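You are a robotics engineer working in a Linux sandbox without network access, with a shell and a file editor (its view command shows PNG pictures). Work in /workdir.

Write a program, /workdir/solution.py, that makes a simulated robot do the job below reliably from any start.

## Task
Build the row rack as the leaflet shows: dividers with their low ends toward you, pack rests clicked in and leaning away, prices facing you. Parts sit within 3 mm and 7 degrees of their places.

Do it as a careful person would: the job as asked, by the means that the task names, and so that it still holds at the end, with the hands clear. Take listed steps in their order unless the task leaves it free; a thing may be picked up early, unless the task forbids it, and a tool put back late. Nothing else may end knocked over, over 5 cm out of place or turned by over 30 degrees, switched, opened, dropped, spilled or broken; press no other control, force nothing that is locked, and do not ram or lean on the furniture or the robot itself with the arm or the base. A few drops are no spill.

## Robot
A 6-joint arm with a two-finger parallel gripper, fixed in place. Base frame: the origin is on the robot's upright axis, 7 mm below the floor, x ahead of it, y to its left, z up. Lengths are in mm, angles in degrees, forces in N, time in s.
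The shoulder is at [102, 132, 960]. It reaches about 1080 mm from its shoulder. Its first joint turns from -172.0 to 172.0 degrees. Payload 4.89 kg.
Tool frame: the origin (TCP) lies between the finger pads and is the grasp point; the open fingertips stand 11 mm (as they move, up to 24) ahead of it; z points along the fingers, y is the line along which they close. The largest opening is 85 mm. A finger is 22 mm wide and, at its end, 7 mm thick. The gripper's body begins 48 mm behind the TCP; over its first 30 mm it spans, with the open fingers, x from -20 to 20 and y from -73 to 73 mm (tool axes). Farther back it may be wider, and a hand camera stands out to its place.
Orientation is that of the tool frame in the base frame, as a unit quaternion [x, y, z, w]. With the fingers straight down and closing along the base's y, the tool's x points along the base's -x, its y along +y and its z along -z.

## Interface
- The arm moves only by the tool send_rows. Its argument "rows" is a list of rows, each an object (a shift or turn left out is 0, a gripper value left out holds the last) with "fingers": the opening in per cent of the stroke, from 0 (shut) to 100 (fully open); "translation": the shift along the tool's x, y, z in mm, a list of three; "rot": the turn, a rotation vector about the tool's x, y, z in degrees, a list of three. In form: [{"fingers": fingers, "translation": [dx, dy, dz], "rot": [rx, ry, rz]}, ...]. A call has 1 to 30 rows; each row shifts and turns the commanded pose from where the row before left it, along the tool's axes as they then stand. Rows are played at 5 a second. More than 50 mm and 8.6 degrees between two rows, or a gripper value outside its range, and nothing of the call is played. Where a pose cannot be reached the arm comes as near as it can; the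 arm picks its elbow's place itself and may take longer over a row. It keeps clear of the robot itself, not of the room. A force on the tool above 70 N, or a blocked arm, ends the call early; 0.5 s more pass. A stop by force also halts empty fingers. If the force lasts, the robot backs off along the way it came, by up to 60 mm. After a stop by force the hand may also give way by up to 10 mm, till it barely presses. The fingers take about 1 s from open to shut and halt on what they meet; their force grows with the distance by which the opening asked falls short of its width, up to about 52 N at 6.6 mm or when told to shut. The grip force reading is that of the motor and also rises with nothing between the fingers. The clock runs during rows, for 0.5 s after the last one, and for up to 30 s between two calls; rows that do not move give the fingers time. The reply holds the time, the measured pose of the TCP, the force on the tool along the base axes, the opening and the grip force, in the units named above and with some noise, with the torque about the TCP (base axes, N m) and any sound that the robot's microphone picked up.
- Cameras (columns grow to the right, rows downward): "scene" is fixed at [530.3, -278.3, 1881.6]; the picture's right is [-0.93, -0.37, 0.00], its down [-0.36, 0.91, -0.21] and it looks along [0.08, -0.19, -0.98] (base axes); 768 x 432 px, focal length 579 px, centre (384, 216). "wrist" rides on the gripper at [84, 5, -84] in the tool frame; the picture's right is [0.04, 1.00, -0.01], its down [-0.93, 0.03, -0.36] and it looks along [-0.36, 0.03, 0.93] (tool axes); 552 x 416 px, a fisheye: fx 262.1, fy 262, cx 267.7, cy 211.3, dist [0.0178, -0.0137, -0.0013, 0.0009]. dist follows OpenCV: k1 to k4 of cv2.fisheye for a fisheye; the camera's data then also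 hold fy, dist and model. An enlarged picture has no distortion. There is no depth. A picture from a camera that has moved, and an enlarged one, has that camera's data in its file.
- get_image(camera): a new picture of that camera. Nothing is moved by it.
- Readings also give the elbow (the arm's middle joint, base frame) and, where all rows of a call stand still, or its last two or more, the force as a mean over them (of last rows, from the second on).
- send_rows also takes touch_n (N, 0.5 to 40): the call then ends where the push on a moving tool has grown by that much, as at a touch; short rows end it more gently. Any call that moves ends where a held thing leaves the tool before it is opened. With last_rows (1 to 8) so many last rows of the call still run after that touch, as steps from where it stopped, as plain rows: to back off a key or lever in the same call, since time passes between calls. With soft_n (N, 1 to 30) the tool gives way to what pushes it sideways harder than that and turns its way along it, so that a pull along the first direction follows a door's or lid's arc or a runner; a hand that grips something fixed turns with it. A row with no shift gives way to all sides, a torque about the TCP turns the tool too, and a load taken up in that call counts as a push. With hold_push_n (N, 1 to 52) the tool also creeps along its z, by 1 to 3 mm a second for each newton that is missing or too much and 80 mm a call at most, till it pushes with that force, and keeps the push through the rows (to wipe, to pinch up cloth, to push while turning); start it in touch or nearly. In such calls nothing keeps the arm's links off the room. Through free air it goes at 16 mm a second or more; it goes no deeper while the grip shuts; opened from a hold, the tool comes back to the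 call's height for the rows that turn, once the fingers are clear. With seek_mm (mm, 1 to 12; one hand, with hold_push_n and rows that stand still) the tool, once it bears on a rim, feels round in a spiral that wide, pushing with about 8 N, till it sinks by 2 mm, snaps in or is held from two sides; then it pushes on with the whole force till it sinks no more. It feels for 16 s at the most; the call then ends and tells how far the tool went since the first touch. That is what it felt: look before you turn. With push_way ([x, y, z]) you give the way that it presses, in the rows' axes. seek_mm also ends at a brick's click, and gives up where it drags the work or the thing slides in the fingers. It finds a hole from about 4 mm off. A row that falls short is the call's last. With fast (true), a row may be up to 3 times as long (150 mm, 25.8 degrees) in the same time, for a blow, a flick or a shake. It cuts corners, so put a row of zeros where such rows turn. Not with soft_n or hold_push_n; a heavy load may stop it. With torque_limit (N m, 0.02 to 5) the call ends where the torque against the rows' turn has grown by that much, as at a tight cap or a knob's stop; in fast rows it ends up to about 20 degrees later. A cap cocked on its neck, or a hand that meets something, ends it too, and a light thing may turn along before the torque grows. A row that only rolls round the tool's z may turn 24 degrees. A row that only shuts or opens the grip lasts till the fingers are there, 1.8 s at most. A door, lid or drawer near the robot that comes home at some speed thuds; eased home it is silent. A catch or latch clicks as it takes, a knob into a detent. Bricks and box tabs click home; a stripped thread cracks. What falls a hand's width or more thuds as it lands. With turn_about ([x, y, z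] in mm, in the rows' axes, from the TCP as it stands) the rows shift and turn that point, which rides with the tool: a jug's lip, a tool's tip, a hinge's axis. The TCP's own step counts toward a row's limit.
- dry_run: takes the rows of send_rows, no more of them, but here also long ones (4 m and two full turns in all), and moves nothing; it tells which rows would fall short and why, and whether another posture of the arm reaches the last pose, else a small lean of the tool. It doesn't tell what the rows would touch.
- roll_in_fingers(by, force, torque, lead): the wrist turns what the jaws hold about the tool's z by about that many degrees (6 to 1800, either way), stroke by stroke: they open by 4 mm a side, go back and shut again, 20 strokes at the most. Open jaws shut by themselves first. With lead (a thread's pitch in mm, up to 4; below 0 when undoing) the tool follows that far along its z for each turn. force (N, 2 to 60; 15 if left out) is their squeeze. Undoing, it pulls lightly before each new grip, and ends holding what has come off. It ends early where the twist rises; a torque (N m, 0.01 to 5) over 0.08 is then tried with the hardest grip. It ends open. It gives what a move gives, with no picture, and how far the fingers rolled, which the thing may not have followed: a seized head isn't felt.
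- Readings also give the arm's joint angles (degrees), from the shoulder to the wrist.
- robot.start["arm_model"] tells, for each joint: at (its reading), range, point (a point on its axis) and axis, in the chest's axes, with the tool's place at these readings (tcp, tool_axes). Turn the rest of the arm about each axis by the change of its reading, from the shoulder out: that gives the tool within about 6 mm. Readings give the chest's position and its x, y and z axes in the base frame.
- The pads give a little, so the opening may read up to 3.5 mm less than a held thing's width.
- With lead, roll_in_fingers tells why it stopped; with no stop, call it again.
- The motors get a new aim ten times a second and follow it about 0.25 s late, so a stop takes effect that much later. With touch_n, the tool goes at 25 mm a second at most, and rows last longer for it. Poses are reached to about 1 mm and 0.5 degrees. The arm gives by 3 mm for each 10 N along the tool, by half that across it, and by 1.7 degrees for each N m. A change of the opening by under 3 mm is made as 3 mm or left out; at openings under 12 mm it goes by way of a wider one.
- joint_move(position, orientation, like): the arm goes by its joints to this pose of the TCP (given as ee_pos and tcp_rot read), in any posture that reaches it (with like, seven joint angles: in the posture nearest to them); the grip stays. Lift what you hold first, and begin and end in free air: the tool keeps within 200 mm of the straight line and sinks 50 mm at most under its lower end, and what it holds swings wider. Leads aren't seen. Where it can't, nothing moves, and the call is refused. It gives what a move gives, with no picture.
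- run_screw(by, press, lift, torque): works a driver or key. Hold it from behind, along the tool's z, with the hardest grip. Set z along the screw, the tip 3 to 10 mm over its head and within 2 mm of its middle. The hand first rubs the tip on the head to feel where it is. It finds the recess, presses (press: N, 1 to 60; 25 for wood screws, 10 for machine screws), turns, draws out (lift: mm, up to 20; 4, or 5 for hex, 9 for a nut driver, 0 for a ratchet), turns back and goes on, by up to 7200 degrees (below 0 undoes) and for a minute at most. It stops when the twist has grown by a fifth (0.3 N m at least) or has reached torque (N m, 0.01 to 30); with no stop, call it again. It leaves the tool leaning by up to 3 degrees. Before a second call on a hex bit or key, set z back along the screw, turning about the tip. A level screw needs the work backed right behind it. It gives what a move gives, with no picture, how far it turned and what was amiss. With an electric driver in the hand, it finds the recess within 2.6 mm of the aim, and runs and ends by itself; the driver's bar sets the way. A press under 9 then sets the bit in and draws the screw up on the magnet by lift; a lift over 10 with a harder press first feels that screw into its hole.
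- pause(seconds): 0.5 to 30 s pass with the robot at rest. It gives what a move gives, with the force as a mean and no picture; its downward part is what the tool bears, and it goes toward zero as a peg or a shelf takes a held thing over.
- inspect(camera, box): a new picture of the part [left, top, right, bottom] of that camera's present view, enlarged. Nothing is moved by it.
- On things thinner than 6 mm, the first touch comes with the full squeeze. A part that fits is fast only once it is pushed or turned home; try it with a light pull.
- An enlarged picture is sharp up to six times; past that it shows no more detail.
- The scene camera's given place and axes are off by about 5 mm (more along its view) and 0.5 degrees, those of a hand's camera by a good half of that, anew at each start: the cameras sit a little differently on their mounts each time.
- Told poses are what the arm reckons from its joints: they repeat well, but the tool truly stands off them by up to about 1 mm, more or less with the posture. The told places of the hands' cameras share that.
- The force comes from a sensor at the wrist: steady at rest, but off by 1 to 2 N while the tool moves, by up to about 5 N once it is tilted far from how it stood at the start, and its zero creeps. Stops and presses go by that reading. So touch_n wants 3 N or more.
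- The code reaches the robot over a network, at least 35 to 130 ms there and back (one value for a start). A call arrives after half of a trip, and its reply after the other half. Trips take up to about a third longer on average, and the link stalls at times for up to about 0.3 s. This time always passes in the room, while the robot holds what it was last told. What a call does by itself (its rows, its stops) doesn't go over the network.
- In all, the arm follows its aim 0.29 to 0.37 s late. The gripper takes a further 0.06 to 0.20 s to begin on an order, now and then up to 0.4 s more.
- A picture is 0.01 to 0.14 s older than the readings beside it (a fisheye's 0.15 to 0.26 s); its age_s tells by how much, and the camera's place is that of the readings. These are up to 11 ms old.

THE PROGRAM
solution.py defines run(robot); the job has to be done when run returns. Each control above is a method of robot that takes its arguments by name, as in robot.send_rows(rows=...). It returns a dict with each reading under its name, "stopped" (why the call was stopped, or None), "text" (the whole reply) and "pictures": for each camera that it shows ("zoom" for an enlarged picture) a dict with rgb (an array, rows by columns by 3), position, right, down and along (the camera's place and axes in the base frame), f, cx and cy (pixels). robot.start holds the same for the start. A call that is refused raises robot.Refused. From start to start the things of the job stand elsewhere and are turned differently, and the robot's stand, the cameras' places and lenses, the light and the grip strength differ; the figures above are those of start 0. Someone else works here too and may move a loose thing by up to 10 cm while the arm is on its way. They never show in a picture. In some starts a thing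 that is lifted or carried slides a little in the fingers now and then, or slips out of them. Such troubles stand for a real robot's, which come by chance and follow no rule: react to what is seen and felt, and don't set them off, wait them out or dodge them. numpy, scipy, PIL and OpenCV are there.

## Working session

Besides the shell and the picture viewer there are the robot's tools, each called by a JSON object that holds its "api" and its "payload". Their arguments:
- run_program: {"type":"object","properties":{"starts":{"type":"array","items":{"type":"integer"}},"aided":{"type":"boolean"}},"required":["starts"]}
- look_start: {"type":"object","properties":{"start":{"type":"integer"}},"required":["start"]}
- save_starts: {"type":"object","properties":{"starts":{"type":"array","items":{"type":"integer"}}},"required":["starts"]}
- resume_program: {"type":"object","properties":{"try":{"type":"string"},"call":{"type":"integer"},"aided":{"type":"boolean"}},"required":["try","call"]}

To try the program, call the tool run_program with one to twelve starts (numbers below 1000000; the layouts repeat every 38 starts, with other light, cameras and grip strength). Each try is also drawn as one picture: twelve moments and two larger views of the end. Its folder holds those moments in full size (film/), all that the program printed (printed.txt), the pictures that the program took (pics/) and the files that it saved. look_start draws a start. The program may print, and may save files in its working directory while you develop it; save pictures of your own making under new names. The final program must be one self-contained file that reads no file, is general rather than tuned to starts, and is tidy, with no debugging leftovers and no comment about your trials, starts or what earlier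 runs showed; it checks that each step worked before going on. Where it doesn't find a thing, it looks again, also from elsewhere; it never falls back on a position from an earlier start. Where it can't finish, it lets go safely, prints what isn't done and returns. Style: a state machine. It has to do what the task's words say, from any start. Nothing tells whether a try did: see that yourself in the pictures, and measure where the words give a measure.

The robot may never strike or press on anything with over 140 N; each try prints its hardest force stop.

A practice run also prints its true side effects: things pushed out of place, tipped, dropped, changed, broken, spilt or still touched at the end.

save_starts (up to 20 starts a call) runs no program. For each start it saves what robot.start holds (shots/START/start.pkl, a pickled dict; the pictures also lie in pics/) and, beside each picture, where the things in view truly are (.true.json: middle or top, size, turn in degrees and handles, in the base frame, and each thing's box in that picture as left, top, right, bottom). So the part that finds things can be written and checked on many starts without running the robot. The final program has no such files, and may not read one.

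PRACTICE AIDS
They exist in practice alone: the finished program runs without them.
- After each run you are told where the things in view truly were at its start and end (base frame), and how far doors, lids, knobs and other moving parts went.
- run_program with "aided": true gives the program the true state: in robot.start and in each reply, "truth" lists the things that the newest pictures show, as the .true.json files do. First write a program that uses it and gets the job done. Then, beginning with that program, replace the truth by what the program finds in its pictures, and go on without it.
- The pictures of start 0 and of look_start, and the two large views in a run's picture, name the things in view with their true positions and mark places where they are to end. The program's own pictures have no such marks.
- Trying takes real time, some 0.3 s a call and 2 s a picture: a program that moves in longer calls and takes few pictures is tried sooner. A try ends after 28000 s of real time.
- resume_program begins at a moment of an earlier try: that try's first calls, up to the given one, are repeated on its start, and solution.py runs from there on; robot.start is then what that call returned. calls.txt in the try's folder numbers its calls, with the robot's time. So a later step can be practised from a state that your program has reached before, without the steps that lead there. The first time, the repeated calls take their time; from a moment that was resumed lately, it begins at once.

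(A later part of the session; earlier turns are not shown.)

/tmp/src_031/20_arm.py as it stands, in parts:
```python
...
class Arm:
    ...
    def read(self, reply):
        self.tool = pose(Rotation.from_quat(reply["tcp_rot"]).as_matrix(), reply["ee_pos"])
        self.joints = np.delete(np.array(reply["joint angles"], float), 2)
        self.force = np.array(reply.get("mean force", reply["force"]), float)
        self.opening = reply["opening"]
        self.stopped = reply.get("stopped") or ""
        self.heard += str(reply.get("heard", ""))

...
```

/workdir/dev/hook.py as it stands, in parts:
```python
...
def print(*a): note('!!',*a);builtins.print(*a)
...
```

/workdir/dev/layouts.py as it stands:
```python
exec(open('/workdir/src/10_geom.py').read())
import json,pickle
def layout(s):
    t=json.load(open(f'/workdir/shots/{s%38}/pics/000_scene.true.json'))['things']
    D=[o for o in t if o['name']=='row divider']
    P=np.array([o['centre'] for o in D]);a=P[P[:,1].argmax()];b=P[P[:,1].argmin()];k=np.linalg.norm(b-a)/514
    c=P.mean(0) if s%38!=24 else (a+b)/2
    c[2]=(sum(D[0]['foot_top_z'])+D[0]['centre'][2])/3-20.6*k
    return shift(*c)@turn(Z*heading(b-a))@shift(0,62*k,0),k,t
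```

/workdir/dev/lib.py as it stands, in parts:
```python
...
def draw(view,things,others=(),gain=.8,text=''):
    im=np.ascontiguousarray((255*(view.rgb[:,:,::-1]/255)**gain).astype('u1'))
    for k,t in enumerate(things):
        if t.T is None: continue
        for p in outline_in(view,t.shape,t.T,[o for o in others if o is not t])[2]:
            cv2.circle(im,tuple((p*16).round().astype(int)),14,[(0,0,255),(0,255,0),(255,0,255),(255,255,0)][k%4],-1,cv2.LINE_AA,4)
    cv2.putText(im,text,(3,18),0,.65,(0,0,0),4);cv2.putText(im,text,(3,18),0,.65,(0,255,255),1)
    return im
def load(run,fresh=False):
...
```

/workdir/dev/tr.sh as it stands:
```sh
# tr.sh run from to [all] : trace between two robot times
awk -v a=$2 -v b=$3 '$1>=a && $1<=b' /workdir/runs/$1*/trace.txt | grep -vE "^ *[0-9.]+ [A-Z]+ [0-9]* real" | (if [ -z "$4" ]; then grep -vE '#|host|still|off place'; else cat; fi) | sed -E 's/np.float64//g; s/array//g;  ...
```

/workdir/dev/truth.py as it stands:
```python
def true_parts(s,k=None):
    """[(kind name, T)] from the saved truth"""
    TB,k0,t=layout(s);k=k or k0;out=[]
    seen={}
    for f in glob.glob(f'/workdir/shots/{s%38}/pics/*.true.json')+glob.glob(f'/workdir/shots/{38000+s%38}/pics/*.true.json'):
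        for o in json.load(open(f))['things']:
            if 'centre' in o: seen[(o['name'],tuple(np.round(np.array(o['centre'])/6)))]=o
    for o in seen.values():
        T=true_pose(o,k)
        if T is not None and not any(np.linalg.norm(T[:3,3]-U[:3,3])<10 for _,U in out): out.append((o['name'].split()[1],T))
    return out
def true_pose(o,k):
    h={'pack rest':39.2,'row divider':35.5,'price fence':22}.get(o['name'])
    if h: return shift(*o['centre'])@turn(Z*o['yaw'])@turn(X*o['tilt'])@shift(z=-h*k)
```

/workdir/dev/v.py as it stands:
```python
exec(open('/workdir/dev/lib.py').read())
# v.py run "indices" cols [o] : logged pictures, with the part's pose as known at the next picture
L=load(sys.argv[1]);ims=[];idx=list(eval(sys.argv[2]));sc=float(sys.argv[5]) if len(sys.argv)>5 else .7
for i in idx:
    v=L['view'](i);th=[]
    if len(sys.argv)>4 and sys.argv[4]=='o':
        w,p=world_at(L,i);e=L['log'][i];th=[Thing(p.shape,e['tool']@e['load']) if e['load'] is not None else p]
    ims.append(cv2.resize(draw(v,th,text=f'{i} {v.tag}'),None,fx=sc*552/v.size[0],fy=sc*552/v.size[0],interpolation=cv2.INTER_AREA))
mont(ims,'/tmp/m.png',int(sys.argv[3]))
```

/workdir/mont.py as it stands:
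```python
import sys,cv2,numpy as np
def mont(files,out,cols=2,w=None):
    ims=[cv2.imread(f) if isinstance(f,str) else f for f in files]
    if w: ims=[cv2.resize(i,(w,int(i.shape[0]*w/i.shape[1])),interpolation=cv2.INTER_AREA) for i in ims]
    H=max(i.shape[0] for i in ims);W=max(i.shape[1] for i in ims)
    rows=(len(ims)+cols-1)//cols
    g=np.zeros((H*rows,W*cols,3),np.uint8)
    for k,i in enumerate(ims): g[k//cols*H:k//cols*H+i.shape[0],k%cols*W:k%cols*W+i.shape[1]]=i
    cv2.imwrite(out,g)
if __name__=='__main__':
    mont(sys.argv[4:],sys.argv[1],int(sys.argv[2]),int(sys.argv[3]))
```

{"api": "run_program", "payload": {"starts": [114001,114002,114004,114005,114007,114009,114011,114018,114019,114021,114030,114036]}}

```text
start 114001: the program ran to its end; ended at 1227 s after 796 calls; force stops 0; side effects: none; picture: runs/038_start114001/film.png
truly, at the start (base frame, mm): row divider middle [682.0, 379.0, 792.0], turned -7.0 degrees; row divider middle [676.0, 331.0, 792.0], turned 173.0 degrees; row divider middle [624.0, -95.0, 792.0], turned 173.0 degrees; row divider middle [618.0, -143.0, 792.0], turned 173.0 degrees; price fence middle [553.0, 7.0, 778.0], turned 83.0 degrees; price fence middle [557.0, 252.0, 775.0], turned 98.0 degrees; price fence middle [568.0, 128.0, 778.0], turned 83.0 degrees; pack rest middle [894.0, 386.0, 751.0], turned 176.0 degrees; pack rest middle [800.0, -166.0, 758.0], turned 120.0 degrees; pack rest middle [476.0, -143.0, 756.0], turned 44.0 degrees; yellow t-shirt middle [738.0, -348.0, 781.0], its own corners (two of the hem, then the upper outer ends) [[656.0, -328.0, 746.0], [749.0, -321.0, 746.0], [742.0, -451.0, 745.0], [690.0, -267.0, 746.0]], the middle of its top edge [817.0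, -427.0, 751.0], 17% lying open; row rack parts board middle [679.0, 114.0, 757.0], turned -97.0 degrees
truly, at the end (base frame, mm): row divider middle [696.0, -49.0, 796.0], turned -6.0 degrees; row divider middle [717.0, 156.0, 796.0], turned -6.0 degrees; row divider middle [706.0, 54.0, 796.0], turned -6.0 degrees; row divider middle [728.0, 259.0, 796.0], turned -6.0 degrees; price fence middle [667.0, 215.0, 782.0], turned -96.0 degrees; price fence middle [655.0, 112.0, 782.0], turned -96.0 degrees; price fence middle [645.0, 10.0, 782.0], turned -96.0 degrees; pack rest middle [717.0, 2.0, 801.0], turned -96.0 degrees; pack rest middle [738.0, 208.0, 801.0], turned -96.0 degrees; pack rest middle [727.0, 105.0, 801.0], turned -96.0 degrees
PUT: the pack rest did not go in
PUT: the part slipped out of the fingers
PUT: the divider did not go in
The rack is built.

start 114002: the program ran to its end; ended at 1110 s after 702 calls; force stops 0; side effects: none; picture: runs/038_start114002/film.png
truly, at the start (base frame, mm): row divider middle [922.0, -135.0, 786.0], turned 133.0 degrees; row divider middle [888.0, -166.0, 786.0], turned 133.0 degrees; row divider middle [591.0, -444.0, 786.0], turned 133.0 degrees; row divider middle [557.0, -475.0, 786.0], turned 133.0 degrees; price fence middle [617.0, -330.0, 770.0], turned -137.0 degrees; price fence middle [677.0, -235.0, 770.0], turned -140.0 degrees; price fence middle [760.0, -158.0, 770.0], turned 45.0 degrees; pack rest middle [968.0, -277.0, 762.0], turned 127.0 degrees; pack rest middle [843.0, -431.0, 754.0], turned -137.0 degrees; pack rest middle [339.0, -527.0, 747.0], turned 132.0 degrees; thumb nut middle [500.0, -534.0, 747.0], turned 174.0 degrees; yellow t-shirt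 middle [411.0, -806.0, 778.0], its own corners (two of the hem, then the upper outer ends) [[361.0, -738.0, 742.0], [436.0, -792.0, 742.0], [348.0, -887.0, 742.0], [426.0, -713.0, 742.0]], the middle of its top edge [421.0, -917.0, 748.0], 17% lying open
truly, at the end (base frame, mm): row divider middle [880.0, -252.0, 790.0], turned -47.0 degrees; row divider middle [809.0, -319.0, 790.0], turned -47.0 degrees; row divider middle [740.0, -384.0, 790.0], turned -47.0 degrees; row divider middle [665.0, -453.0, 790.0], turned -47.0 degrees; price fence middle [809.0, -245.0, 777.0], turned -137.0 degrees; price fence middle [738.0, -312.0, 777.0], turned -137.0 degrees; price fence middle [666.0, -379.0, 777.0], turned -137.0 degrees; pack rest middle [713.0, -429.0, 794.0], turned -137.0 degrees; pack rest middle [856.0, -295.0, 794.0], turned -137.0 degrees; pack rest middle [784.0, -362.0, 794.0], turned -137.0 degrees; glue shelf middle [367.0, -216.0, 751.0], turned -152.0 degrees; thumb nut middle [500.0, -534.0, 747.0], turned 174.0 degrees
PUT: there is no clear way for the arm
The rack is built.

start 114004: the program ran to its end; ended at 980 s after 659 calls; force stops 0; side effects: none; picture: runs/038_start114004/film.png
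truly, at the start (base frame, mm): row divider middle [722.0, 314.0, 796.0], turned 166.0 degrees; row divider middle [711.0, 268.0, 796.0], turned 166.0 degrees; row divider middle [609.0, -139.0, 796.0], turned 166.0 degrees; row divider middle [598.0, -185.0, 796.0], turned 166.0 degrees; price fence middle [581.0, 84.0, 782.0], turned 76.0 degrees; price fence middle [552.0, -32.0, 782.0], turned 76.0 degrees; price fence middle [610.0, 199.0, 782.0], turned 76.0 degrees; pack rest middle [815.0, 351.0, 761.0], turned -156.0 degrees; pack rest middle [675.0, -209.0, 764.0], turned 158.0 degrees; pack rest middle [514.0, -234.0, 756.0], turned -95.0 degrees; row rack parts board middle [688.0, 57.0, 761.0], turned -104.0 degrees; row rack base middle [720.0, 49.0, 766.0], turned -104.0 degrees
truly, at the end (base frame, mm): row divider middle [760.0, 196.0, 800.0], turned -14.0 degrees; row divider middle [737.0, 99.0, 800.0], turned -14.0 degrees; row divider middle [687.0, -97.0, 800.0], turned -14.0 degrees; row divider middle [711.0, -2.0, 800.0], turned -14.0 degrees; price fence middle [694.0, 160.0, 786.0], turned -104.0 degrees; price fence middle [670.0, 62.0, 786.0], turned -104.0 degrees; price fence middle [646.0, -36.0, 786.0], turned -104.0 degrees; pack rest middle [714.0, -53.0, 804.0], turned -104.0 degrees; pack rest middle [738.0, 45.0, 804.0], turned -104.0 degrees; pack rest middle [763.0, 143.0, 804.0], turned -104.0 degrees; row rack parts board middle [688.0, 57.0, 761.0], turned -104.0 degrees; row rack base middle [720.0, 49.0, 766.0], turned -104.0 degrees
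The rack is built.

start 114005: the program ran to its end; ended at 1027 s after 684 calls; force stops 0; side effects: none; picture: runs/038_start114005/film.png
truly, at the start (base frame, mm): row divider middle [681.0, -285.0, 780.0], turned 130.0 degrees; row divider middle [645.0, -316.0, 780.0], turned -50.0 degrees; row divider middle [334.0, -581.0, 780.0], turned 130.0 degrees; row divider middle [299.0, -611.0, 780.0], turned 130.0 degrees; price fence middle [367.0, -466.0, 763.0], turned -139.0 degrees; price fence middle [421.0, -377.0, 763.0], turned -134.0 degrees; price fence middle [527.0, -313.0, 766.0], turned 40.0 degrees; pack rest middle [788.0, -304.0, 744.0], turned 115.0 degrees; pack rest middle [450.0, -683.0, 749.0], turned 142.0 degrees; pack rest middle [185.0, -589.0, 740.0], turned -113.0 degrees
truly, at the end (base frame, mm): row divider middle [643.0, -399.0, 783.0], turned -49.0 degrees; row divider middle [568.0, -463.0, 783.0], turned -49.0 degrees; row divider middle [419.0, -591.0, 783.0], turned -49.0 degrees; row divider middle [492.0, -527.0, 783.0], turned -49.0 degrees; price fence middle [570.0, -390.0, 770.0], turned -139.0 degrees; price fence middle [496.0, -454.0, 770.0], turned -139.0 degrees; price fence middle [421.0, -519.0, 770.0], turned -139.0 degrees; pack rest middle [615.0, -442.0, 788.0], turned -139.0 degrees; pack rest middle [540.0, -506.0, 788.0], turned -140.0 degrees; pack rest middle [466.0, -570.0, 788.0], turned -140.0 degrees; row rack parts board middle [508.0, -470.0, 746.0], turned -140.0 degrees; row rack base middle [528.0, -492.0, 750.0], turned -139.0 degrees
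The rack is built.

start 114007: the program ran to its end; ended at 2231 s after 1258 calls; force stops 0; side effects: ct shelf was pushed out of place; picture: runs/038_start114007/film.png
truly, at the start (base frame, mm): row divider middle [805.0, -46.0, 791.0], turned -36.0 degrees; row divider middle [777.0, -84.0, 791.0], turned -36.0 degrees; row divider middle [528.0, -433.0, 791.0], turned -36.0 degrees; row divider middle [500.0, -470.0, 791.0], turned -36.0 degrees; price fence middle [586.0, -209.0, 777.0], turned -126.0 degrees; price fence middle [514.0, -307.0, 777.0], turned -126.0 degrees; price fence middle [703.0, -110.0, 754.0], turned -126.0 degrees; pack rest middle [968.0, -84.0, 755.0], turned -76.0 degrees; pack rest middle [654.0, -600.0, 754.0], turned 153.0 degrees; pack rest middle [433.0, -511.0, 750.0], turned -131.0 degrees; thumb nut middle [355.0, -640.0, 750.0], turned 67.0 degrees; yellow t-shirt middle [514.0, -714.0, 777.0], its own corners (two of the hem, then the upper outer ends) [[451.0, -655.0, 745.0], [536.0, -695.0, 745.0], [469.0, -805.0, 744.0], [511.0, -619.0, 744.0]], the middle of its top edge [549.0, -821.0, 749.0], 17% lying open
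truly, at the end (base frame, mm): row divider middle [796.0, -175.0, 795.0], turned -35.0 degrees; row divider middle [737.0, -260.0, 795.0], turned -35.0 degrees; row divider middle [680.0, -341.0, 795.0], turned -35.0 degrees; row divider middle [621.0, -428.0, 795.0], turned -35.0 degrees; price fence middle [720.0, -183.0, 781.0], turned -125.0 degrees; price fence middle [663.0, -269.0, 781.0], turned -125.0 degrees; price fence middle [603.0, -352.0, 781.0], turned -125.0 degrees; pack rest middle [663.0, -394.0, 800.0], turned -125.0 degrees; pack rest middle [780.0, -225.0, 800.0], turned -124.0 degrees; pack rest middle [721.0, -309.0, 800.0], turned -124.0 degrees; stand plinth middle [586.0, 20.0, 812.0], turned 52.0 degrees
PLAN: there is no way to take the pack rest home
PLAN: there is no way to take the pack rest home
PLAN: there is no way to take the pack rest home
PLAN: there is no way to take the pack rest home
PLAN: there is no way to take the pack rest home
PLAN: there is no way to take the pack rest home
PUT: the divider did not go in
TAKE: the part slipped out of the fingers
PLAN: there is no way to take the fence home
PLAN: there is no way to take the fence home
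PUT: the fence did not go in
PUT: the part slipped out of the fingers
The rack is built.

start 114009: the program ran to its end; ended at 3133 s after 2070 calls; force stops 0; side effects: none; picture: runs/038_start114009/film.png
truly, at the start (base frame, mm): row divider middle [920.0, -329.0, 792.0], turned 122.0 degrees; row divider middle [878.0, -355.0, 792.0], turned 122.0 degrees; row divider middle [509.0, -582.0, 792.0], turned 122.0 degrees; row divider middle [467.0, -607.0, 792.0], turned 122.0 degrees; price fence middle [650.0, -397.0, 777.0], turned 32.0 degrees; price fence middle [545.0, -461.0, 777.0], turned 32.0 degrees; price fence middle [755.0, -332.0, 777.0], turned 32.0 degrees; pack rest middle [959.0, -499.0, 759.0], turned 92.0 degrees; pack rest middle [510.0, -759.0, 757.0], turned -81.0 degrees; pack rest middle [203.0, -734.0, 750.0], turned -50.0 degrees; glue shelf middle [290.0, -530.0, 752.0], turned 116.0 degrees; stand pillar middle [519.0, -223.0, 752.0], turned -136.0 degrees
truly, at the end (base frame, mm): row divider middle [683.0, -555.0, 796.0], turned -58.0 degrees; row divider middle [780.0, -520.0, 771.0], turned -45.0 degrees; row divider middle [596.0, -608.0, 796.0], turned -58.0 degrees; row divider middle [862.0, -444.0, 796.0], turned -58.0 degrees; price fence middle [789.0, -422.0, 781.0], turned -148.0 degrees; price fence middle [699.0, -478.0, 781.0], turned -148.0 degrees; price fence middle [611.0, -532.0, 781.0], turned -148.0 degrees; pack rest middle [826.0, -485.0, 800.0], turned -148.0 degrees; pack rest middle [649.0, -594.0, 800.0], turned -148.0 degrees; pack rest middle [738.0, -539.0, 800.0], turned -148.0 degrees; glue shelf middle [289.0, -531.0, 752.0], turned 116.0 degrees; stand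 pillar middle [519.0, -223.0, 752.0], turned -136.0 degrees
PUT: the part slipped out of the fingers
PUT: the part slipped out of the fingers
PUT: the divider did not go in
PUT: the part slipped out of the fingers
SEARCH: a divider is nowhere to be seen
SEARCH: a divider is nowhere to be seen
PUT: the divider did not go in
PUT: the divider did not go in
PUT: the divider did not go in
PUT: the divider did not go in
PUT: there is no clear way for the arm
PUT: there is no clear way for the arm
RETHINK: the part slipped out of the fingers
PUT: the divider did not go in
PUT: the divider did not go in
PUT: the part slipped out of the fingers
PUT: the part slipped out of the fingers
PLAN: there is no way to take the divider home
PUT: the divider did not go in
PUT: the part slipped out of the fingers
PUT: the divider did not go in
PUT: the divider did not go in
Not fitted: divider

start 114011: the program ran to its end; ended at 1150 s after 751 calls; force stops 0; side effects: none; picture: runs/038_start114011/film.png
truly, at the start (base frame, mm): row divider middle [800.0, -313.0, 783.0], turned -44.0 degrees; row divider middle [767.0, -347.0, 783.0], turned -44.0 degrees; row divider middle [473.0, -648.0, 783.0], turned -44.0 degrees; row divider middle [440.0, -682.0, 783.0], turned -44.0 degrees; price fence middle [561.0, -440.0, 769.0], turned -134.0 degrees; price fence middle [478.0, -525.0, 769.0], turned -134.0 degrees; price fence middle [645.0, -355.0, 769.0], turned -134.0 degrees; pack rest middle [967.0, -380.0, 742.0], turned 56.0 degrees; pack rest middle [540.0, -816.0, 750.0], turned -44.0 degrees; pack rest middle [322.0, -674.0, 742.0], turned 2.0 degrees; stand pillar middle [484.0, -612.0, 753.0], turned -117.0 degrees
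truly, at the end (base frame, mm): row divider middle [772.0, -432.0, 790.0], turned -45.0 degrees; row divider middle [702.0, -504.0, 795.0], turned -45.0 degrees; row divider middle [559.0, -647.0, 806.0], turned -45.0 degrees; row divider middle [630.0, -575.0, 800.0], turned -45.0 degrees; price fence middle [697.0, -431.0, 775.0], turned -135.0 degrees; price fence middle [625.0, -503.0, 780.0], turned -135.0 degrees; price fence middle [553.0, -575.0, 785.0], turned -135.0 degrees; pack rest middle [675.0, -551.0, 804.0], turned -135.0 degrees; pack rest middle [747.0, -480.0, 798.0], turned -135.0 degrees; pack rest middle [604.0, -623.0, 809.0], turned -135.0 degrees
PUT: the pack rest did not go in
PUT: the part slipped out of the fingers
TAKE: the fence is no longer where it was
The rack is built.

start 114018: the program ran to its end; ended at 962 s after 653 calls; force stops 0; side effects: none; picture: runs/038_start114018/film.png
truly, at the start (base frame, mm): row divider middle [777.0, -296.0, 784.0], turned -52.0 degrees; row divider middle [740.0, -326.0, 784.0], turned -52.0 degrees; row divider middle [413.0, -581.0, 784.0], turned -52.0 degrees; row divider middle [375.0, -609.0, 784.0], turned -52.0 degrees; price fence middle [527.0, -390.0, 770.0], turned -142.0 degrees; price fence middle [435.0, -462.0, 770.0], turned -142.0 degrees; price fence middle [620.0, -317.0, 770.0], turned -142.0 degrees; pack rest middle [892.0, -437.0, 749.0], turned -146.0 degrees; pack rest middle [441.0, -785.0, 744.0], turned -111.0 degrees; pack rest middle [279.0, -521.0, 749.0], turned 47.0 degrees; thumb nut middle [404.0, -520.0, 760.0], turned -179.0 degrees; thumb nut middle [594.0, -402.0, 753.0], turned -149.0 degrees
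truly, at the end (base frame, mm): row divider middle [750.0, -408.0, 787.0], turned -52.0 degrees; row divider middle [669.0, -472.0, 787.0], turned -52.0 degrees; row divider middle [513.0, -594.0, 787.0], turned -52.0 degrees; row divider middle [592.0, -533.0, 787.0], turned -52.0 degrees; price fence middle [675.0, -396.0, 774.0], turned -142.0 degrees; price fence middle [597.0, -459.0, 774.0], turned -142.0 degrees; price fence middle [519.0, -521.0, 774.0], turned -142.0 degrees; pack rest middle [641.0, -513.0, 792.0], turned -142.0 degrees; pack rest middle [562.0, -575.0, 792.0], turned -142.0 degrees; pack rest middle [719.0, -452.0, 792.0], turned -142.0 degrees; thumb nut middle [404.0, -520.0, 760.0], turned -179.0 degrees
TAKE: the divider is no longer where it was
The rack is built.

start 114019: the program ran to its end; ended at 1150 s after 749 calls; force stops 0; side effects: none; picture: runs/038_start114019/film.png
truly, at the start (base frame, mm): row divider middle [653.0, 301.0, 789.0], turned 180.0 degrees; row divider middle [653.0, 254.0, 789.0], turned 180.0 degrees; row divider middle [652.0, -159.0, 789.0], turned 180.0 degrees; row divider middle [652.0, -206.0, 789.0], turned 180.0 degrees; price fence middle [573.0, 48.0, 775.0], turned 90.0 degrees; price fence middle [555.0, -69.0, 772.0], turned 90.0 degrees; price fence middle [555.0, 167.0, 772.0], turned 92.0 degrees; pack rest middle [813.0, 290.0, 757.0], turned -167.0 degrees; pack rest middle [850.0, -243.0, 749.0], turned 9.0 degrees; pack rest middle [464.0, -227.0, 749.0], turned -76.0 degrees; row rack parts board middle [681.0, 47.0, 754.0], turned -90.0 degrees; row rack base middle [714.0, 47.0, 759.0], turned -90.0 degrees; glue stick middle [526.0, -333.0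, 754.0], turned 63.0 degrees; stand pillar middle [435.0, -272.0, 751.0], turned -129.0 degrees; yellow t-shirt middle [794.0, -405.0, 779.0], its own corners (two of the hem, then the upper outer ends) [[710.0, -395.0, 744.0], [801.0, -377.0, 744.0], [810.0, -506.0, 743.0], [736.0, -330.0, 744.0]], the middle of its top edge [882.0, -474.0, 749.0], 17% lying open
truly, at the end (base frame, mm): row divider middle [718.0, 198.0, 792.0], turned 0.0 degrees; row divider middle [717.0, -102.0, 792.0], turned 0.0 degrees; row divider middle [717.0, -3.0, 792.0], turned 0.0 degrees; row divider middle [718.0, 97.0, 792.0], turned 0.0 degrees; price fence middle [663.0, 148.0, 779.0], turned -90.0 degrees; price fence middle [663.0, 48.0, 779.0], turned -90.0 degrees; price fence middle [662.0, -52.0, 779.0], turned -90.0 degrees; pack rest middle [733.0, 147.0, 797.0], turned -90.0 degrees; pack rest middle [732.0, 47.0, 797.0], turned -90.0 degrees; pack rest middle [732.0, -52.0, 797.0], turned -90.0 degrees
The rack is built.

start 114021: the program ran to its end; ended at 950 s after 639 calls; force stops 0; side effects: none; picture: runs/038_start114021/film.png
truly, at the start (base frame, mm): row divider middle [831.0, -165.0, 792.0], turned 146.0 degrees; row divider middle [804.0, -204.0, 792.0], turned 146.0 degrees; row divider middle [571.0, -546.0, 792.0], turned 146.0 degrees; row divider middle [544.0, -584.0, 792.0], turned 146.0 degrees; price fence middle [621.0, -330.0, 778.0], turned 56.0 degrees; price fence middle [555.0, -427.0, 778.0], turned 55.0 degrees; price fence middle [679.0, -222.0, 775.0], turned 54.0 degrees; pack rest middle [913.0, -153.0, 757.0], turned -164.0 degrees; pack rest middle [691.0, -678.0, 761.0], turned -152.0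 degrees; pack rest middle [406.0, -532.0, 752.0], turned -14.0 degrees; row rack parts board middle [711.0, -391.0, 758.0], turned -124.0 degrees; row rack base middle [738.0, -409.0, 762.0], turned -124.0 degrees; glue shelf middle [483.0, -37.0, 755.0], turned -144.0 degrees
truly, at the end (base frame, mm): row divider middle [826.0, -287.0, 796.0], turned -34.0 degrees; row divider middle [657.0, -534.0, 796.0], turned -34.0 degrees; row divider middle [713.0, -453.0, 796.0], turned -34.0 degrees; row divider middle [769.0, -370.0, 796.0], turned -34.0 degrees; price fence middle [752.0, -298.0, 782.0], turned -124.0 degrees; price fence middle [697.0, -381.0, 782.0], turned -124.0 degrees; price fence middle [640.0, -463.0, 782.0], turned -124.0 degrees; pack rest middle [810.0, -338.0, 800.0], turned -124.0 degrees; pack rest middle [697.0, -502.0, 800.0], turned -124.0 degrees; pack rest middle [753.0, -420.0, 800.0], turned -124.0 degrees; glue shelf middle [483.0, -37.0, 755.0], turned -144.0 degrees
The rack is built.

start 114030: the program ran to its end; ended at 1041 s after 670 calls; force stops 0; side effects: none; picture: runs/038_start114030/film.png
truly, at the start (base frame, mm): row divider middle [659.0, 468.0, 785.0], turned -2.0 degrees; row divider middle [657.0, 419.0, 785.0], turned -2.0 degrees; row divider middle [639.0, -15.0, 785.0], turned -2.0 degrees; row divider middle [637.0, -64.0, 785.0], turned -2.0 degrees; price fence middle [565.0, 206.0, 771.0], turned -92.0 degrees; price fence middle [560.0, 83.0, 771.0], turned -92.0 degrees; price fence middle [569.0, 329.0, 771.0], turned -92.0 degrees; pack rest middle [791.0, 381.0, 752.0], turned -122.0 degrees; pack rest middle [731.0, -16.0, 752.0], turned 171.0 degrees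; pack rest middle [533.0, -107.0, 749.0], turned 77.0 degrees; thumb nut middle [603.0, -137.0, 744.0], turned -49.0 degrees; stand plinth middle [483.0, -373.0, 797.0], turned 39.0 degrees; stand pillar middle [581.0, 36.0, 754.0], turned -176.0 degrees
truly, at the end (base frame, mm): row divider middle [727.0, 356.0, 789.0], turned -4.0 degrees; row divider middle [719.0, 248.0, 789.0], turned -4.0 degrees; row divider middle [705.0, 43.0, 789.0], turned -4.0 degrees; row divider middle [712.0, 144.0, 789.0], turned -4.0 degrees; price fence middle [666.0, 307.0, 775.0], turned -94.0 degrees; price fence middle [659.0, 202.0, 775.0], turned -94.0 degrees; price fence middle [651.0, 97.0, 775.0], turned -94.0 degrees; pack rest middle [725.0, 93.0, 794.0], turned -94.0 degrees; pack rest middle [732.0, 197.0, 794.0], turned -94.0 degrees; pack rest middle [739.0, 301.0, 794.0], turned -94.0 degrees; stand pillar middle [581.0, 36.0, 754.0], turned -176.0 degrees; thumb nut middle [603.0, -137.0, 744.0], turned -49.0 degrees; stand plinth middle [483.0, -373.0, 797.0], turned 39.0 degrees; row rack parts board middle [678.0, 201.0, 749.0], turned -92.0 degrees
The rack is built.

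start 114036: the program ran to its end; ended at 1391 s after 768 calls; force stops 0; side effects: none; picture: runs/038_start114036/film.png
truly, at the start (base frame, mm): row divider middle [830.0, -229.0, 786.0], turned 129.0 degrees; row divider middle [791.0, -261.0, 786.0], turned 129.0 degrees; row divider middle [451.0, -540.0, 786.0], turned 129.0 degrees; row divider middle [412.0, -572.0, 786.0], turned 129.0 degrees; price fence middle [567.0, -335.0, 772.0], turned 39.0 degrees; price fence middle [664.0, -256.0, 772.0], turned 39.0 degrees; price fence middle [470.0, -415.0, 772.0], turned 39.0 degrees; pack rest middle [936.0, -360.0, 753.0], turned 139.0 degrees; pack rest middle [522.0, -702.0, 753.0], turned 108.0 degrees; pack rest middle [307.0, -478.0, 749.0], turned 33.0 degrees; yellow t-shirt middle [364.0, -799.0, 774.0], its own corners (two of the hem, then the upper outer ends) [[318.0, -728.0, 738.0], [389.0, -787.0, 738.0], [296.0, -876.0, 738.0], [384.0, -707.0, 738.0]], the middle of its top edge [366.0, -911.0, 744.0], 17% lying open
truly, at the end (base frame, mm): row divider middle [789.0, -352.0, 790.0], turned -51.0 degrees; row divider middle [706.0, -421.0, 790.0], turned -50.0 degrees; row divider middle [543.0, -554.0, 790.0], turned -51.0 degrees; row divider middle [624.0, -488.0, 790.0], turned -51.0 degrees; price fence middle [710.0, -342.0, 776.0], turned -141.0 degrees; price fence middle [628.0, -410.0, 776.0], turned -141.0 degrees; price fence middle [546.0, -476.0, 776.0], turned -141.0 degrees; pack rest middle [675.0, -466.0, 795.0], turned -141.0 degrees; pack rest middle [593.0, -533.0, 795.0], turned -141.0 degrees; pack rest middle [757.0, -399.0, 795.0], turned -140.0 degrees
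PUT: the part slipped out of the fingers
The rack is built.
```

```bash
cd /workdir; ls runs | tail -13; grep -E '!!' runs/038_start114009/trace.txt | cut -c1-100 | head -12; python - <<'E'
exec(open('/workdir/dev/lib.py').read())
L=load('038_start114007');print([(i,e['tag'],e['part']) for i,e in enumerate(L['log']) if e['tag']=='locate' and L['log'][i-1]['part']!=e['part']])
E
python dev/v.py 038_start114007 "2,4,6,8" 4
```

```text
037_start76037
038_start114001
038_start114002
038_start114004
038_start114005
038_start114007
038_start114009
038_start114011
038_start114018
038_start114019
038_start114021
038_start114030
038_start114036
 201.8 !! PUT: the part slipped out of the fingers
 692.9 !! PUT: the part slipped out of the fingers
 731.7 !! PUT: the divider did not go in
 744.2 !! PUT: the part slipped out of the fingers
1044.9 !! SEARCH: a divider is nowhere to be seen
1314.4 !! SEARCH: a divider is nowhere to be seen
1355.7 !! PUT: the divider did not go in
1375.3 !! PUT: the divider did not go in
1394.8 !! PUT: the divider did not go in
1501.5 !! PUT: the divider did not go in
1507.3 !! PUT: there is no clear way for the arm
1519.7 !! PUT: there is no clear way for the arm
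[(59, 'locate', 0), (79, 'locate', 1), (85, 'locate', 2), (121, 'locate', 1), (124, 'locate', 2), (127, 'locate', 3), (135, 'locate', 4), (143, 'locate', 5), (154, 'locate', 6), (162, 'locate', 7), (174, 'locate', 8), (236, 'locate', 0), (247, 'locate', 9), (269, 'locate', 1), (308, 'locate', 2), (333, 'locate', 1)]
```

View /tmp/m.png

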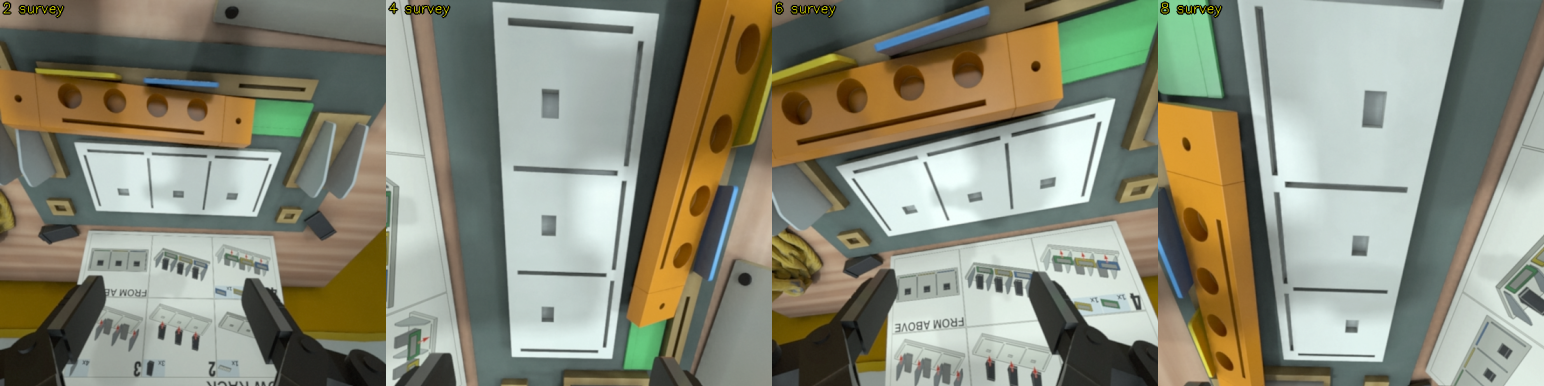

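```bash
cd /workdir && ls runs/038_start114007/film | tr '\n' ' '; python - <<'E'
exec(open('/workdir/dev/lib.py').read())
ims=[]
for r,ids in (('038_start114007',(143,144,145,146,154,155,-2,-1)),('037_start76007',(-3,-2,-1))):
    L=load(r)
    for i in ids: ims.append(cv2.resize(draw(L['view'](i%len(L['log'])),[],text=r[-6:]+':%d'%i),(400,400)))
mont(ims,'/tmp/m.png',4)
E
```

```text
00_0s.png 01_41s.png 02_95s.png 03_139s.png 04_258s.png 05_471s.png 06_791s.png 07_1033s.png 08_1270s.png 09_1518s.png 10_1870s.png 11_2231s.png 
```

View /tmp/m.png

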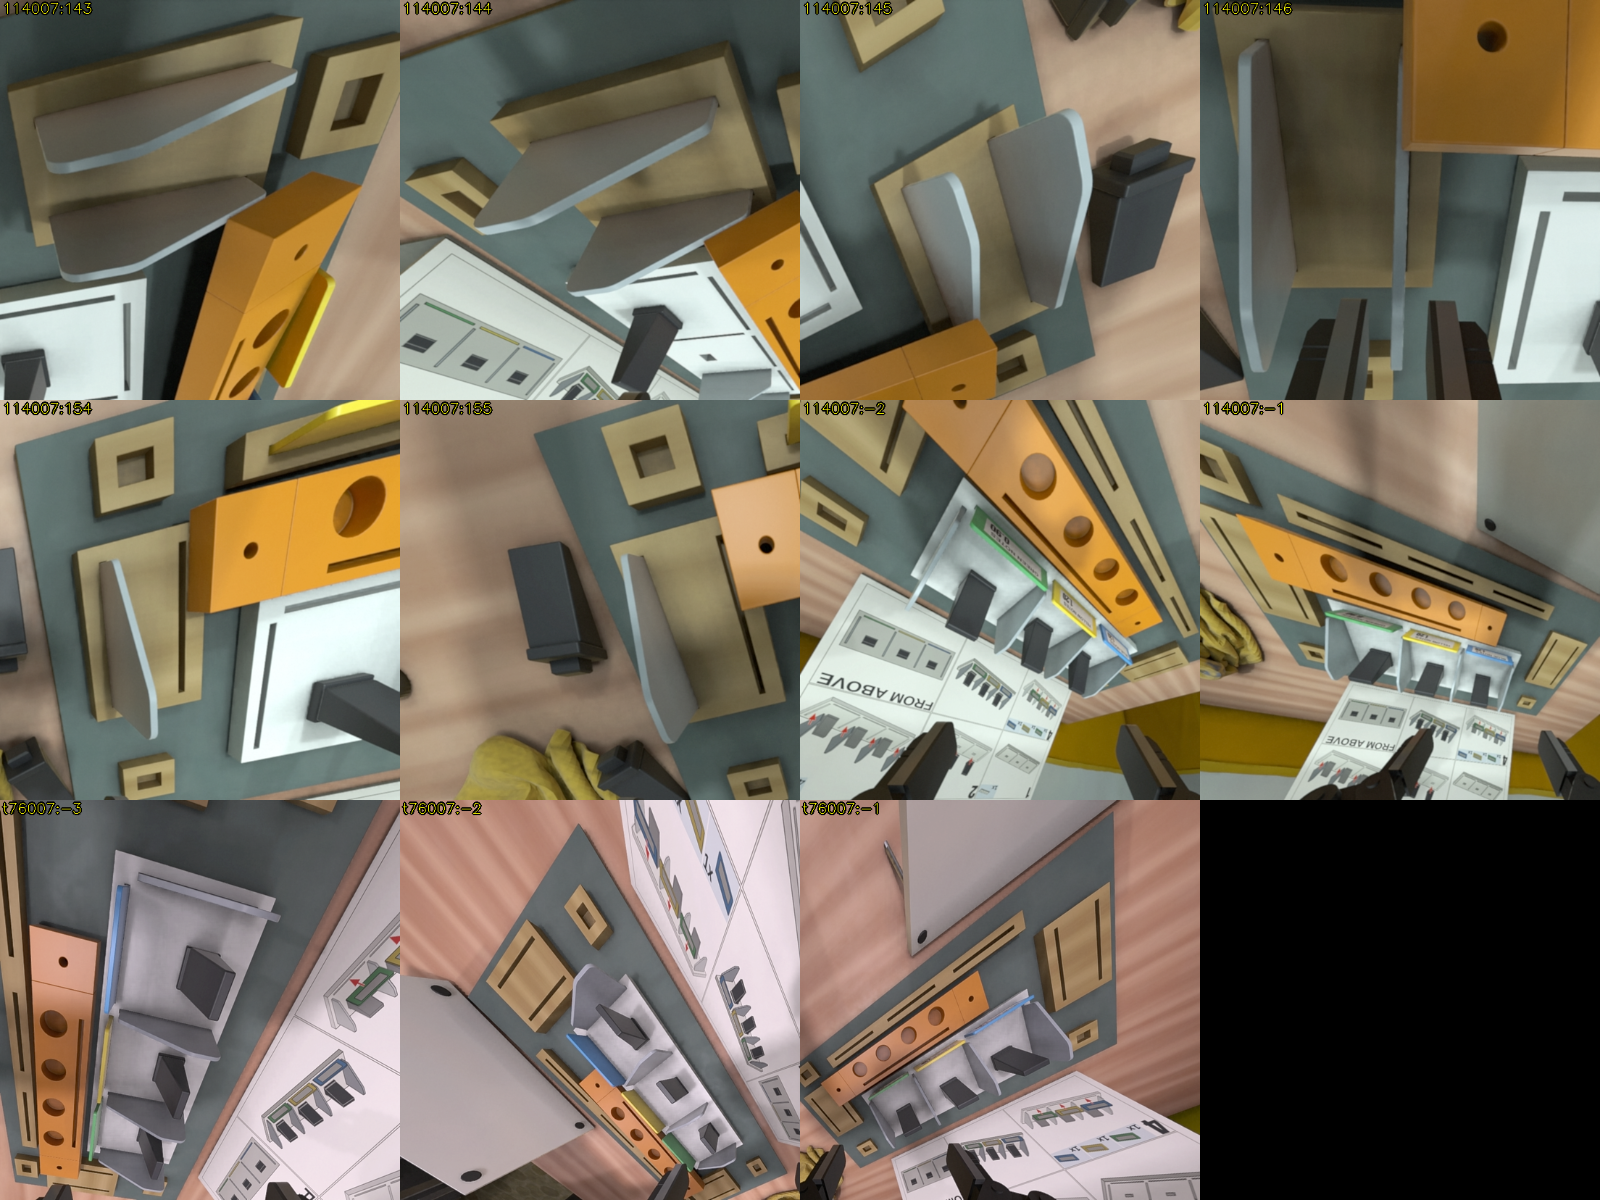

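```bash
cd /workdir && ls && wc -l src/*.py && sh dev/tr.sh 038_start114009 640 1400 | cut -c1-220 | head -150
```

```text
dev
lay.py
mont.py
ortho_all.py
pics
runs
shots
solution.py
src
start0
   227 src/10_geom.py
   195 src/20_arm.py
   285 src/30_vision.py
   162 src/40_kit.py
   232 src/50_world.py
   122 src/60_survey.py
   192 src/65_find.py
    50 src/66_clutter.py
    85 src/67_track.py
   135 src/70_plan.py
   150 src/80_handle.py
   119 src/85_room.py
   252 src/90_job.py
  2206 total
 651.3 lower True [ 2. 0. 2.8 -0. -0.1 0.1]
 664.0 match 0.94 [120, 121, 122] [ 51.8 4.6 -10.3 0. -0.1 90.2] 
 676.9 match 0.92 [123, 124, 125] [-217.4 -62.7 -14.1 -0.1 0.6 -90.5] 
 676.9 plan 0 grip 14 w 4 cost 0 tilt 1 -> home [-52. 3. -10.] tilt 0 2.6s
 691.4 took [0.4 0. 0.8 0. 0. 0. ]
 692.9 !! PUT: the part slipped out of the fingers
 702.5 match 0.95 [127, 128, 129] [-217.7 -58.1 -7.3 6.3 7.2 -90.1] 
 702.5 plan 0 grip 12 w 4 cost 0 tilt 1 -> home [-156. 3. -10.] tilt 8 2.4s
 716.4 took [ 0.8 0. -0.3 0. -0.1 0. ]
 729.6 lower False [ 0.5 -0.3 14.5 0.2 0. -0.2]
 731.7 !! PUT: the divider did not go in
 738.5 load 0.95 132 in tool [-2.2 -0.1 13.1 0.2 0. 0. ]
 738.5 load 0.88 133 in tool [-2.5 -0.2 13.2 0.1 0. -0.1]
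 744.2 !! PUT: the part slipped out of the fingers
 753.7 match 0.39 [134, 135, 136] [ -52.4 8.1 40.9 -128.6 -109.8 -47.5] 
 777.2 match 0.39 [137, 140, 143] [-114.8 -14. 7.1 -84.6 -53.9 39.1] 
 777.2 match 0.42 [137, 140, 143] [-114.4 24.7 0.5 81.4 -48.5 -43.9] 
 777.2 match 0.41 [137, 140, 143] [-114.3 -10.4 6.6 -84.5 -54.2 41.7] 
 777.2 match 0.24 [137, 140, 143] [ 27.2 -10.2 1.4 90.9 22.3 23.9] 
 777.2 match 0.20 [137, 140, 143] [ 10. -10.3 0.9 90.3 21.1 25.8] 
 777.2 match 0.38 [137, 140, 143] [-168.3 16.3 -1.3 70.2 69.4 69.3] 
 777.2 match 0.38 [137, 140, 143] [-116.6 35.2 8.7 85.2 -55.6 -34.8] 
 777.2 match 0.27 [137, 140, 143] [ 48.5 -10.3 3.9 -26.6 -115.7 104.6] 
 777.2 match 0.00 [137, 140, 143] [ 73.2 262.8 134.7 -32.8 110.3 -113.5] 
 777.2 match 0.42 [137, 140, 143] [-54.6 118.8 -26.7 -30.9 -80.7 157.7] 
 777.2 match 0.00 [137, 140, 143] [ 185.9 143.8 35. -100.7 -15. 45.4] 
 817.6 match 0.45 [146, 147, 148] [-159.5 -3.7 -0.9 -70.6 67.1 -71. ] 
 837.5 match 0.39 [149, 150, 151] [ -56.3 114.3 -31.7 33.9 72.1 -161. ] 
 849.9 match 0.44 [152, 153, 154] [-164.6 16.6 10.8 82. 82.3 59.9] 
 863.8 match 0.27 [155, 156, 157] [-163.6 29.3 6. -72. 53.3 -76.5] 
 971.4 match 0.00 [158, 161, 164, 167] [ 99.8 193.1 -24.3 87. 19.1 19.4] 
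 971.4 match 0.00 [158, 161, 164, 167] [182.7 196.6 -27. 91.4 18.6 23.6] 
 971.4 match 0.00 [158, 161, 164, 167] [ 84.9 130.7 -22.1 -92.1 -0.1 -0.8] 
 971.4 match 0.00 [158, 161, 164, 167] [ 84.8 130.5 -21.8 -0.1 129.8 124.3] 
 971.4 match 0.00 [158, 161, 164, 167] [ 134.1 191. -24.1 -31.6 -108.7 110.9] 
 971.4 match 0.00 [158, 161, 164, 167] [ 217.8 195.6 -26. -30. -114.4 106.3] 
 971.4 match 0.00 [158, 161, 164, 167] [199.6 142.4 -30.6 -85.2 -0.1 2.3] 
 971.4 match 0.00 [158, 161, 164, 167] [ 71.3 135.4 -23.4 -91.1 -0.4 2.9] 
 971.4 match 0.36 [158, 161, 164, 167] [ 11.3 -343.4 -33.4 58.9 -33.1 87. ] 
 971.4 match 0.54 [158, 161, 164, 167] [ -89. 46.4 51.9 -147.7 -5.2 -42. ] 
 971.4 match 0.59 [158, 161, 164, 167] [ 581.1 77.4 35.4 102.1 -111.4 59.6] 
1013.3 match 0.35 [203, 204, 205] [ 583. 80.2 30. 97. -106.6 59.8] 
1032.0 match 0.44 [206, 207, 208] [-64.2 69.1 9.8 37.3 2.4 11.8] 
1044.9 match 0.20 [209, 210, 211] [ 20.6 -397.7 -22.5 -82.2 -59.4 -39.1] 
1044.9 !! SEARCH: a divider is nowhere to be seen
1056.3 match 0.34 [212, 213, 214] [ -37.7 -8.3 48.3 -121.1 -89.6 -31.8] 
1079.5 match 0.35 [215, 218, 221] [-114.3 21.5 9.5 85.6 -54.4 -36.5] 
1079.5 match 0.36 [215, 218, 221] [-114.1 -14.1 10.8 -84.7 -59.6 38.3] 
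1079.5 match 0.25 [215, 218, 221] [ 59.1 129.4 -21. 3.1 120.9 -133.2] 
1079.5 match 0.19 [215, 218, 221] [-115.7 36.3 -1.6 79. -48.4 -39.6] 
1079.5 match 0.12 [215, 218, 221] [ 74.7 74.6 -18. 28.7 -114.7 -109.3] 
1079.5 match 0.55 [215, 218, 221] [ 33.3 69.6 -11.9 -95.6 18.5 -13. ] 
1079.5 match 0.41 [215, 218, 221] [-167.5 23.9 -1.9 65.8 65.7 70.3] 
1079.5 match 0.12 [215, 218, 221] [ 40.3 -190.5 -4.6 30.4 -106.5 -116.2] 
1079.5 match 0.00 [215, 218, 221] [ 238.8 -50.2 43.4 -140.3 13.7 5.6] 
1079.5 match 0.53 [215, 218, 221] [ -36.3 57.7 32. 36.2 -124.5 -36.2] 
1079.5 match 0.44 [215, 218, 221] [ 25.4 22.4 76. 24.6 165.9 -21.3] 
1122.7 match 0.49 [224, 225, 226] [ 26.2 75.5 -17.1 -92.3 21.9 -26.7] 
1138.6 match 0.33 [227, 228, 229] [ -73. 67.6 3.2 -9.7 58.2 -157.8] 
1150.2 match 0.43 [230, 231, 232] [ 25. 23.3 71.5 179.1 -12.3 3.4] 
1163.6 match 0.29 [233, 234, 235] [-114.5 8.4 0.2 -74.7 -54.8 33.2] 
1274.0 match 0.00 [236, 239, 242, 245] [ 66.4 184.3 -13.6 94.4 23.2 24.3] 
1274.0 match 0.00 [236, 239, 242, 245] [128. 131.6 -20.6 -88.9 -0. 4. ] 
1274.0 match 0.00 [236, 239, 242, 245] [ 128.2 131.7 -20.7 0.1 -123.4 -126. ] 
1274.0 match 0.00 [236, 239, 242, 245] [ 100.6 183.8 -12.9 -28.7 -116.8 103.7] 
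1274.0 match 0.00 [236, 239, 242, 245] [ 85.8 183.7 -11.5 95.4 21.1 25. ] 
1274.0 match 0.00 [236, 239, 242, 245] [ 118.3 183.5 -11.1 -27.2 -117.9 101.8] 
1274.0 match 0.00 [236, 239, 242, 245] [369.1 130. -19.1 -0.4 114.1 139. ] 
1274.0 match 0.00 [236, 239, 242, 245] [371.3 131. -20.7 -88.6 0.6 4.6] 
1274.0 match 0.36 [236, 239, 242, 245] [ 14.7 -378.8 -40.1 -9.5 24.5 96.2] 
1274.0 match 0.00 [236, 239, 242, 245] [ 534.4 -710.8 35.2 15.6 -20.5 87.5] 
1274.0 match 0.00 [236, 239, 242, 245] [ 484.3 -674.7 29.9 76.5 -89.4 -104.9] 
1314.4 match 0.30 [281, 282, 283] [ 17. -391.7 -31.5 -34.4 -13.6 -78.9] 
1314.4 !! SEARCH: a divider is nowhere to be seen
1326.3 match 0.93 [284, 285, 286] [216.3 -64.3 -14.1 0.6 -0.1 -89.7] 
1326.3 plan 0 grip 14 w 4 cost 0 tilt 1 -> home [-52. 3. -10.] tilt 0 0.6s
1340.4 took [2. 0. 1.2 0. 0.1 0. ]
1353.7 lower False [ 1.2 -0.3 15. -0.3 -0.1 -0.3]
1355.7 !! PUT: the divider did not go in
1362.1 load 0.94 289 in tool [ 0.2 -0.1 -1.2 0.2 0.3 -0. ]
1362.1 load 0.87 290 in tool [-0.8 0. -0.3 0.1 0.3 -0.1]
1373.4 lower False [-0. -0.3 15.2 -0. 0.1 0.2]
1375.3 !! PUT: the divider did not go in
1381.4 load 0.95 292 in tool [ 0.7 -0.1 -1.1 0.2 0.1 -0. ]
1381.4 load 0.84 293 in tool [ 0.5 -0.2 -1.1 0.1 0.1 -0.1]
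1393.0 lower False [ 1.9 0.2 18.3 -0. -0.7 0. ]
1394.8 !! PUT: the divider did not go in
```

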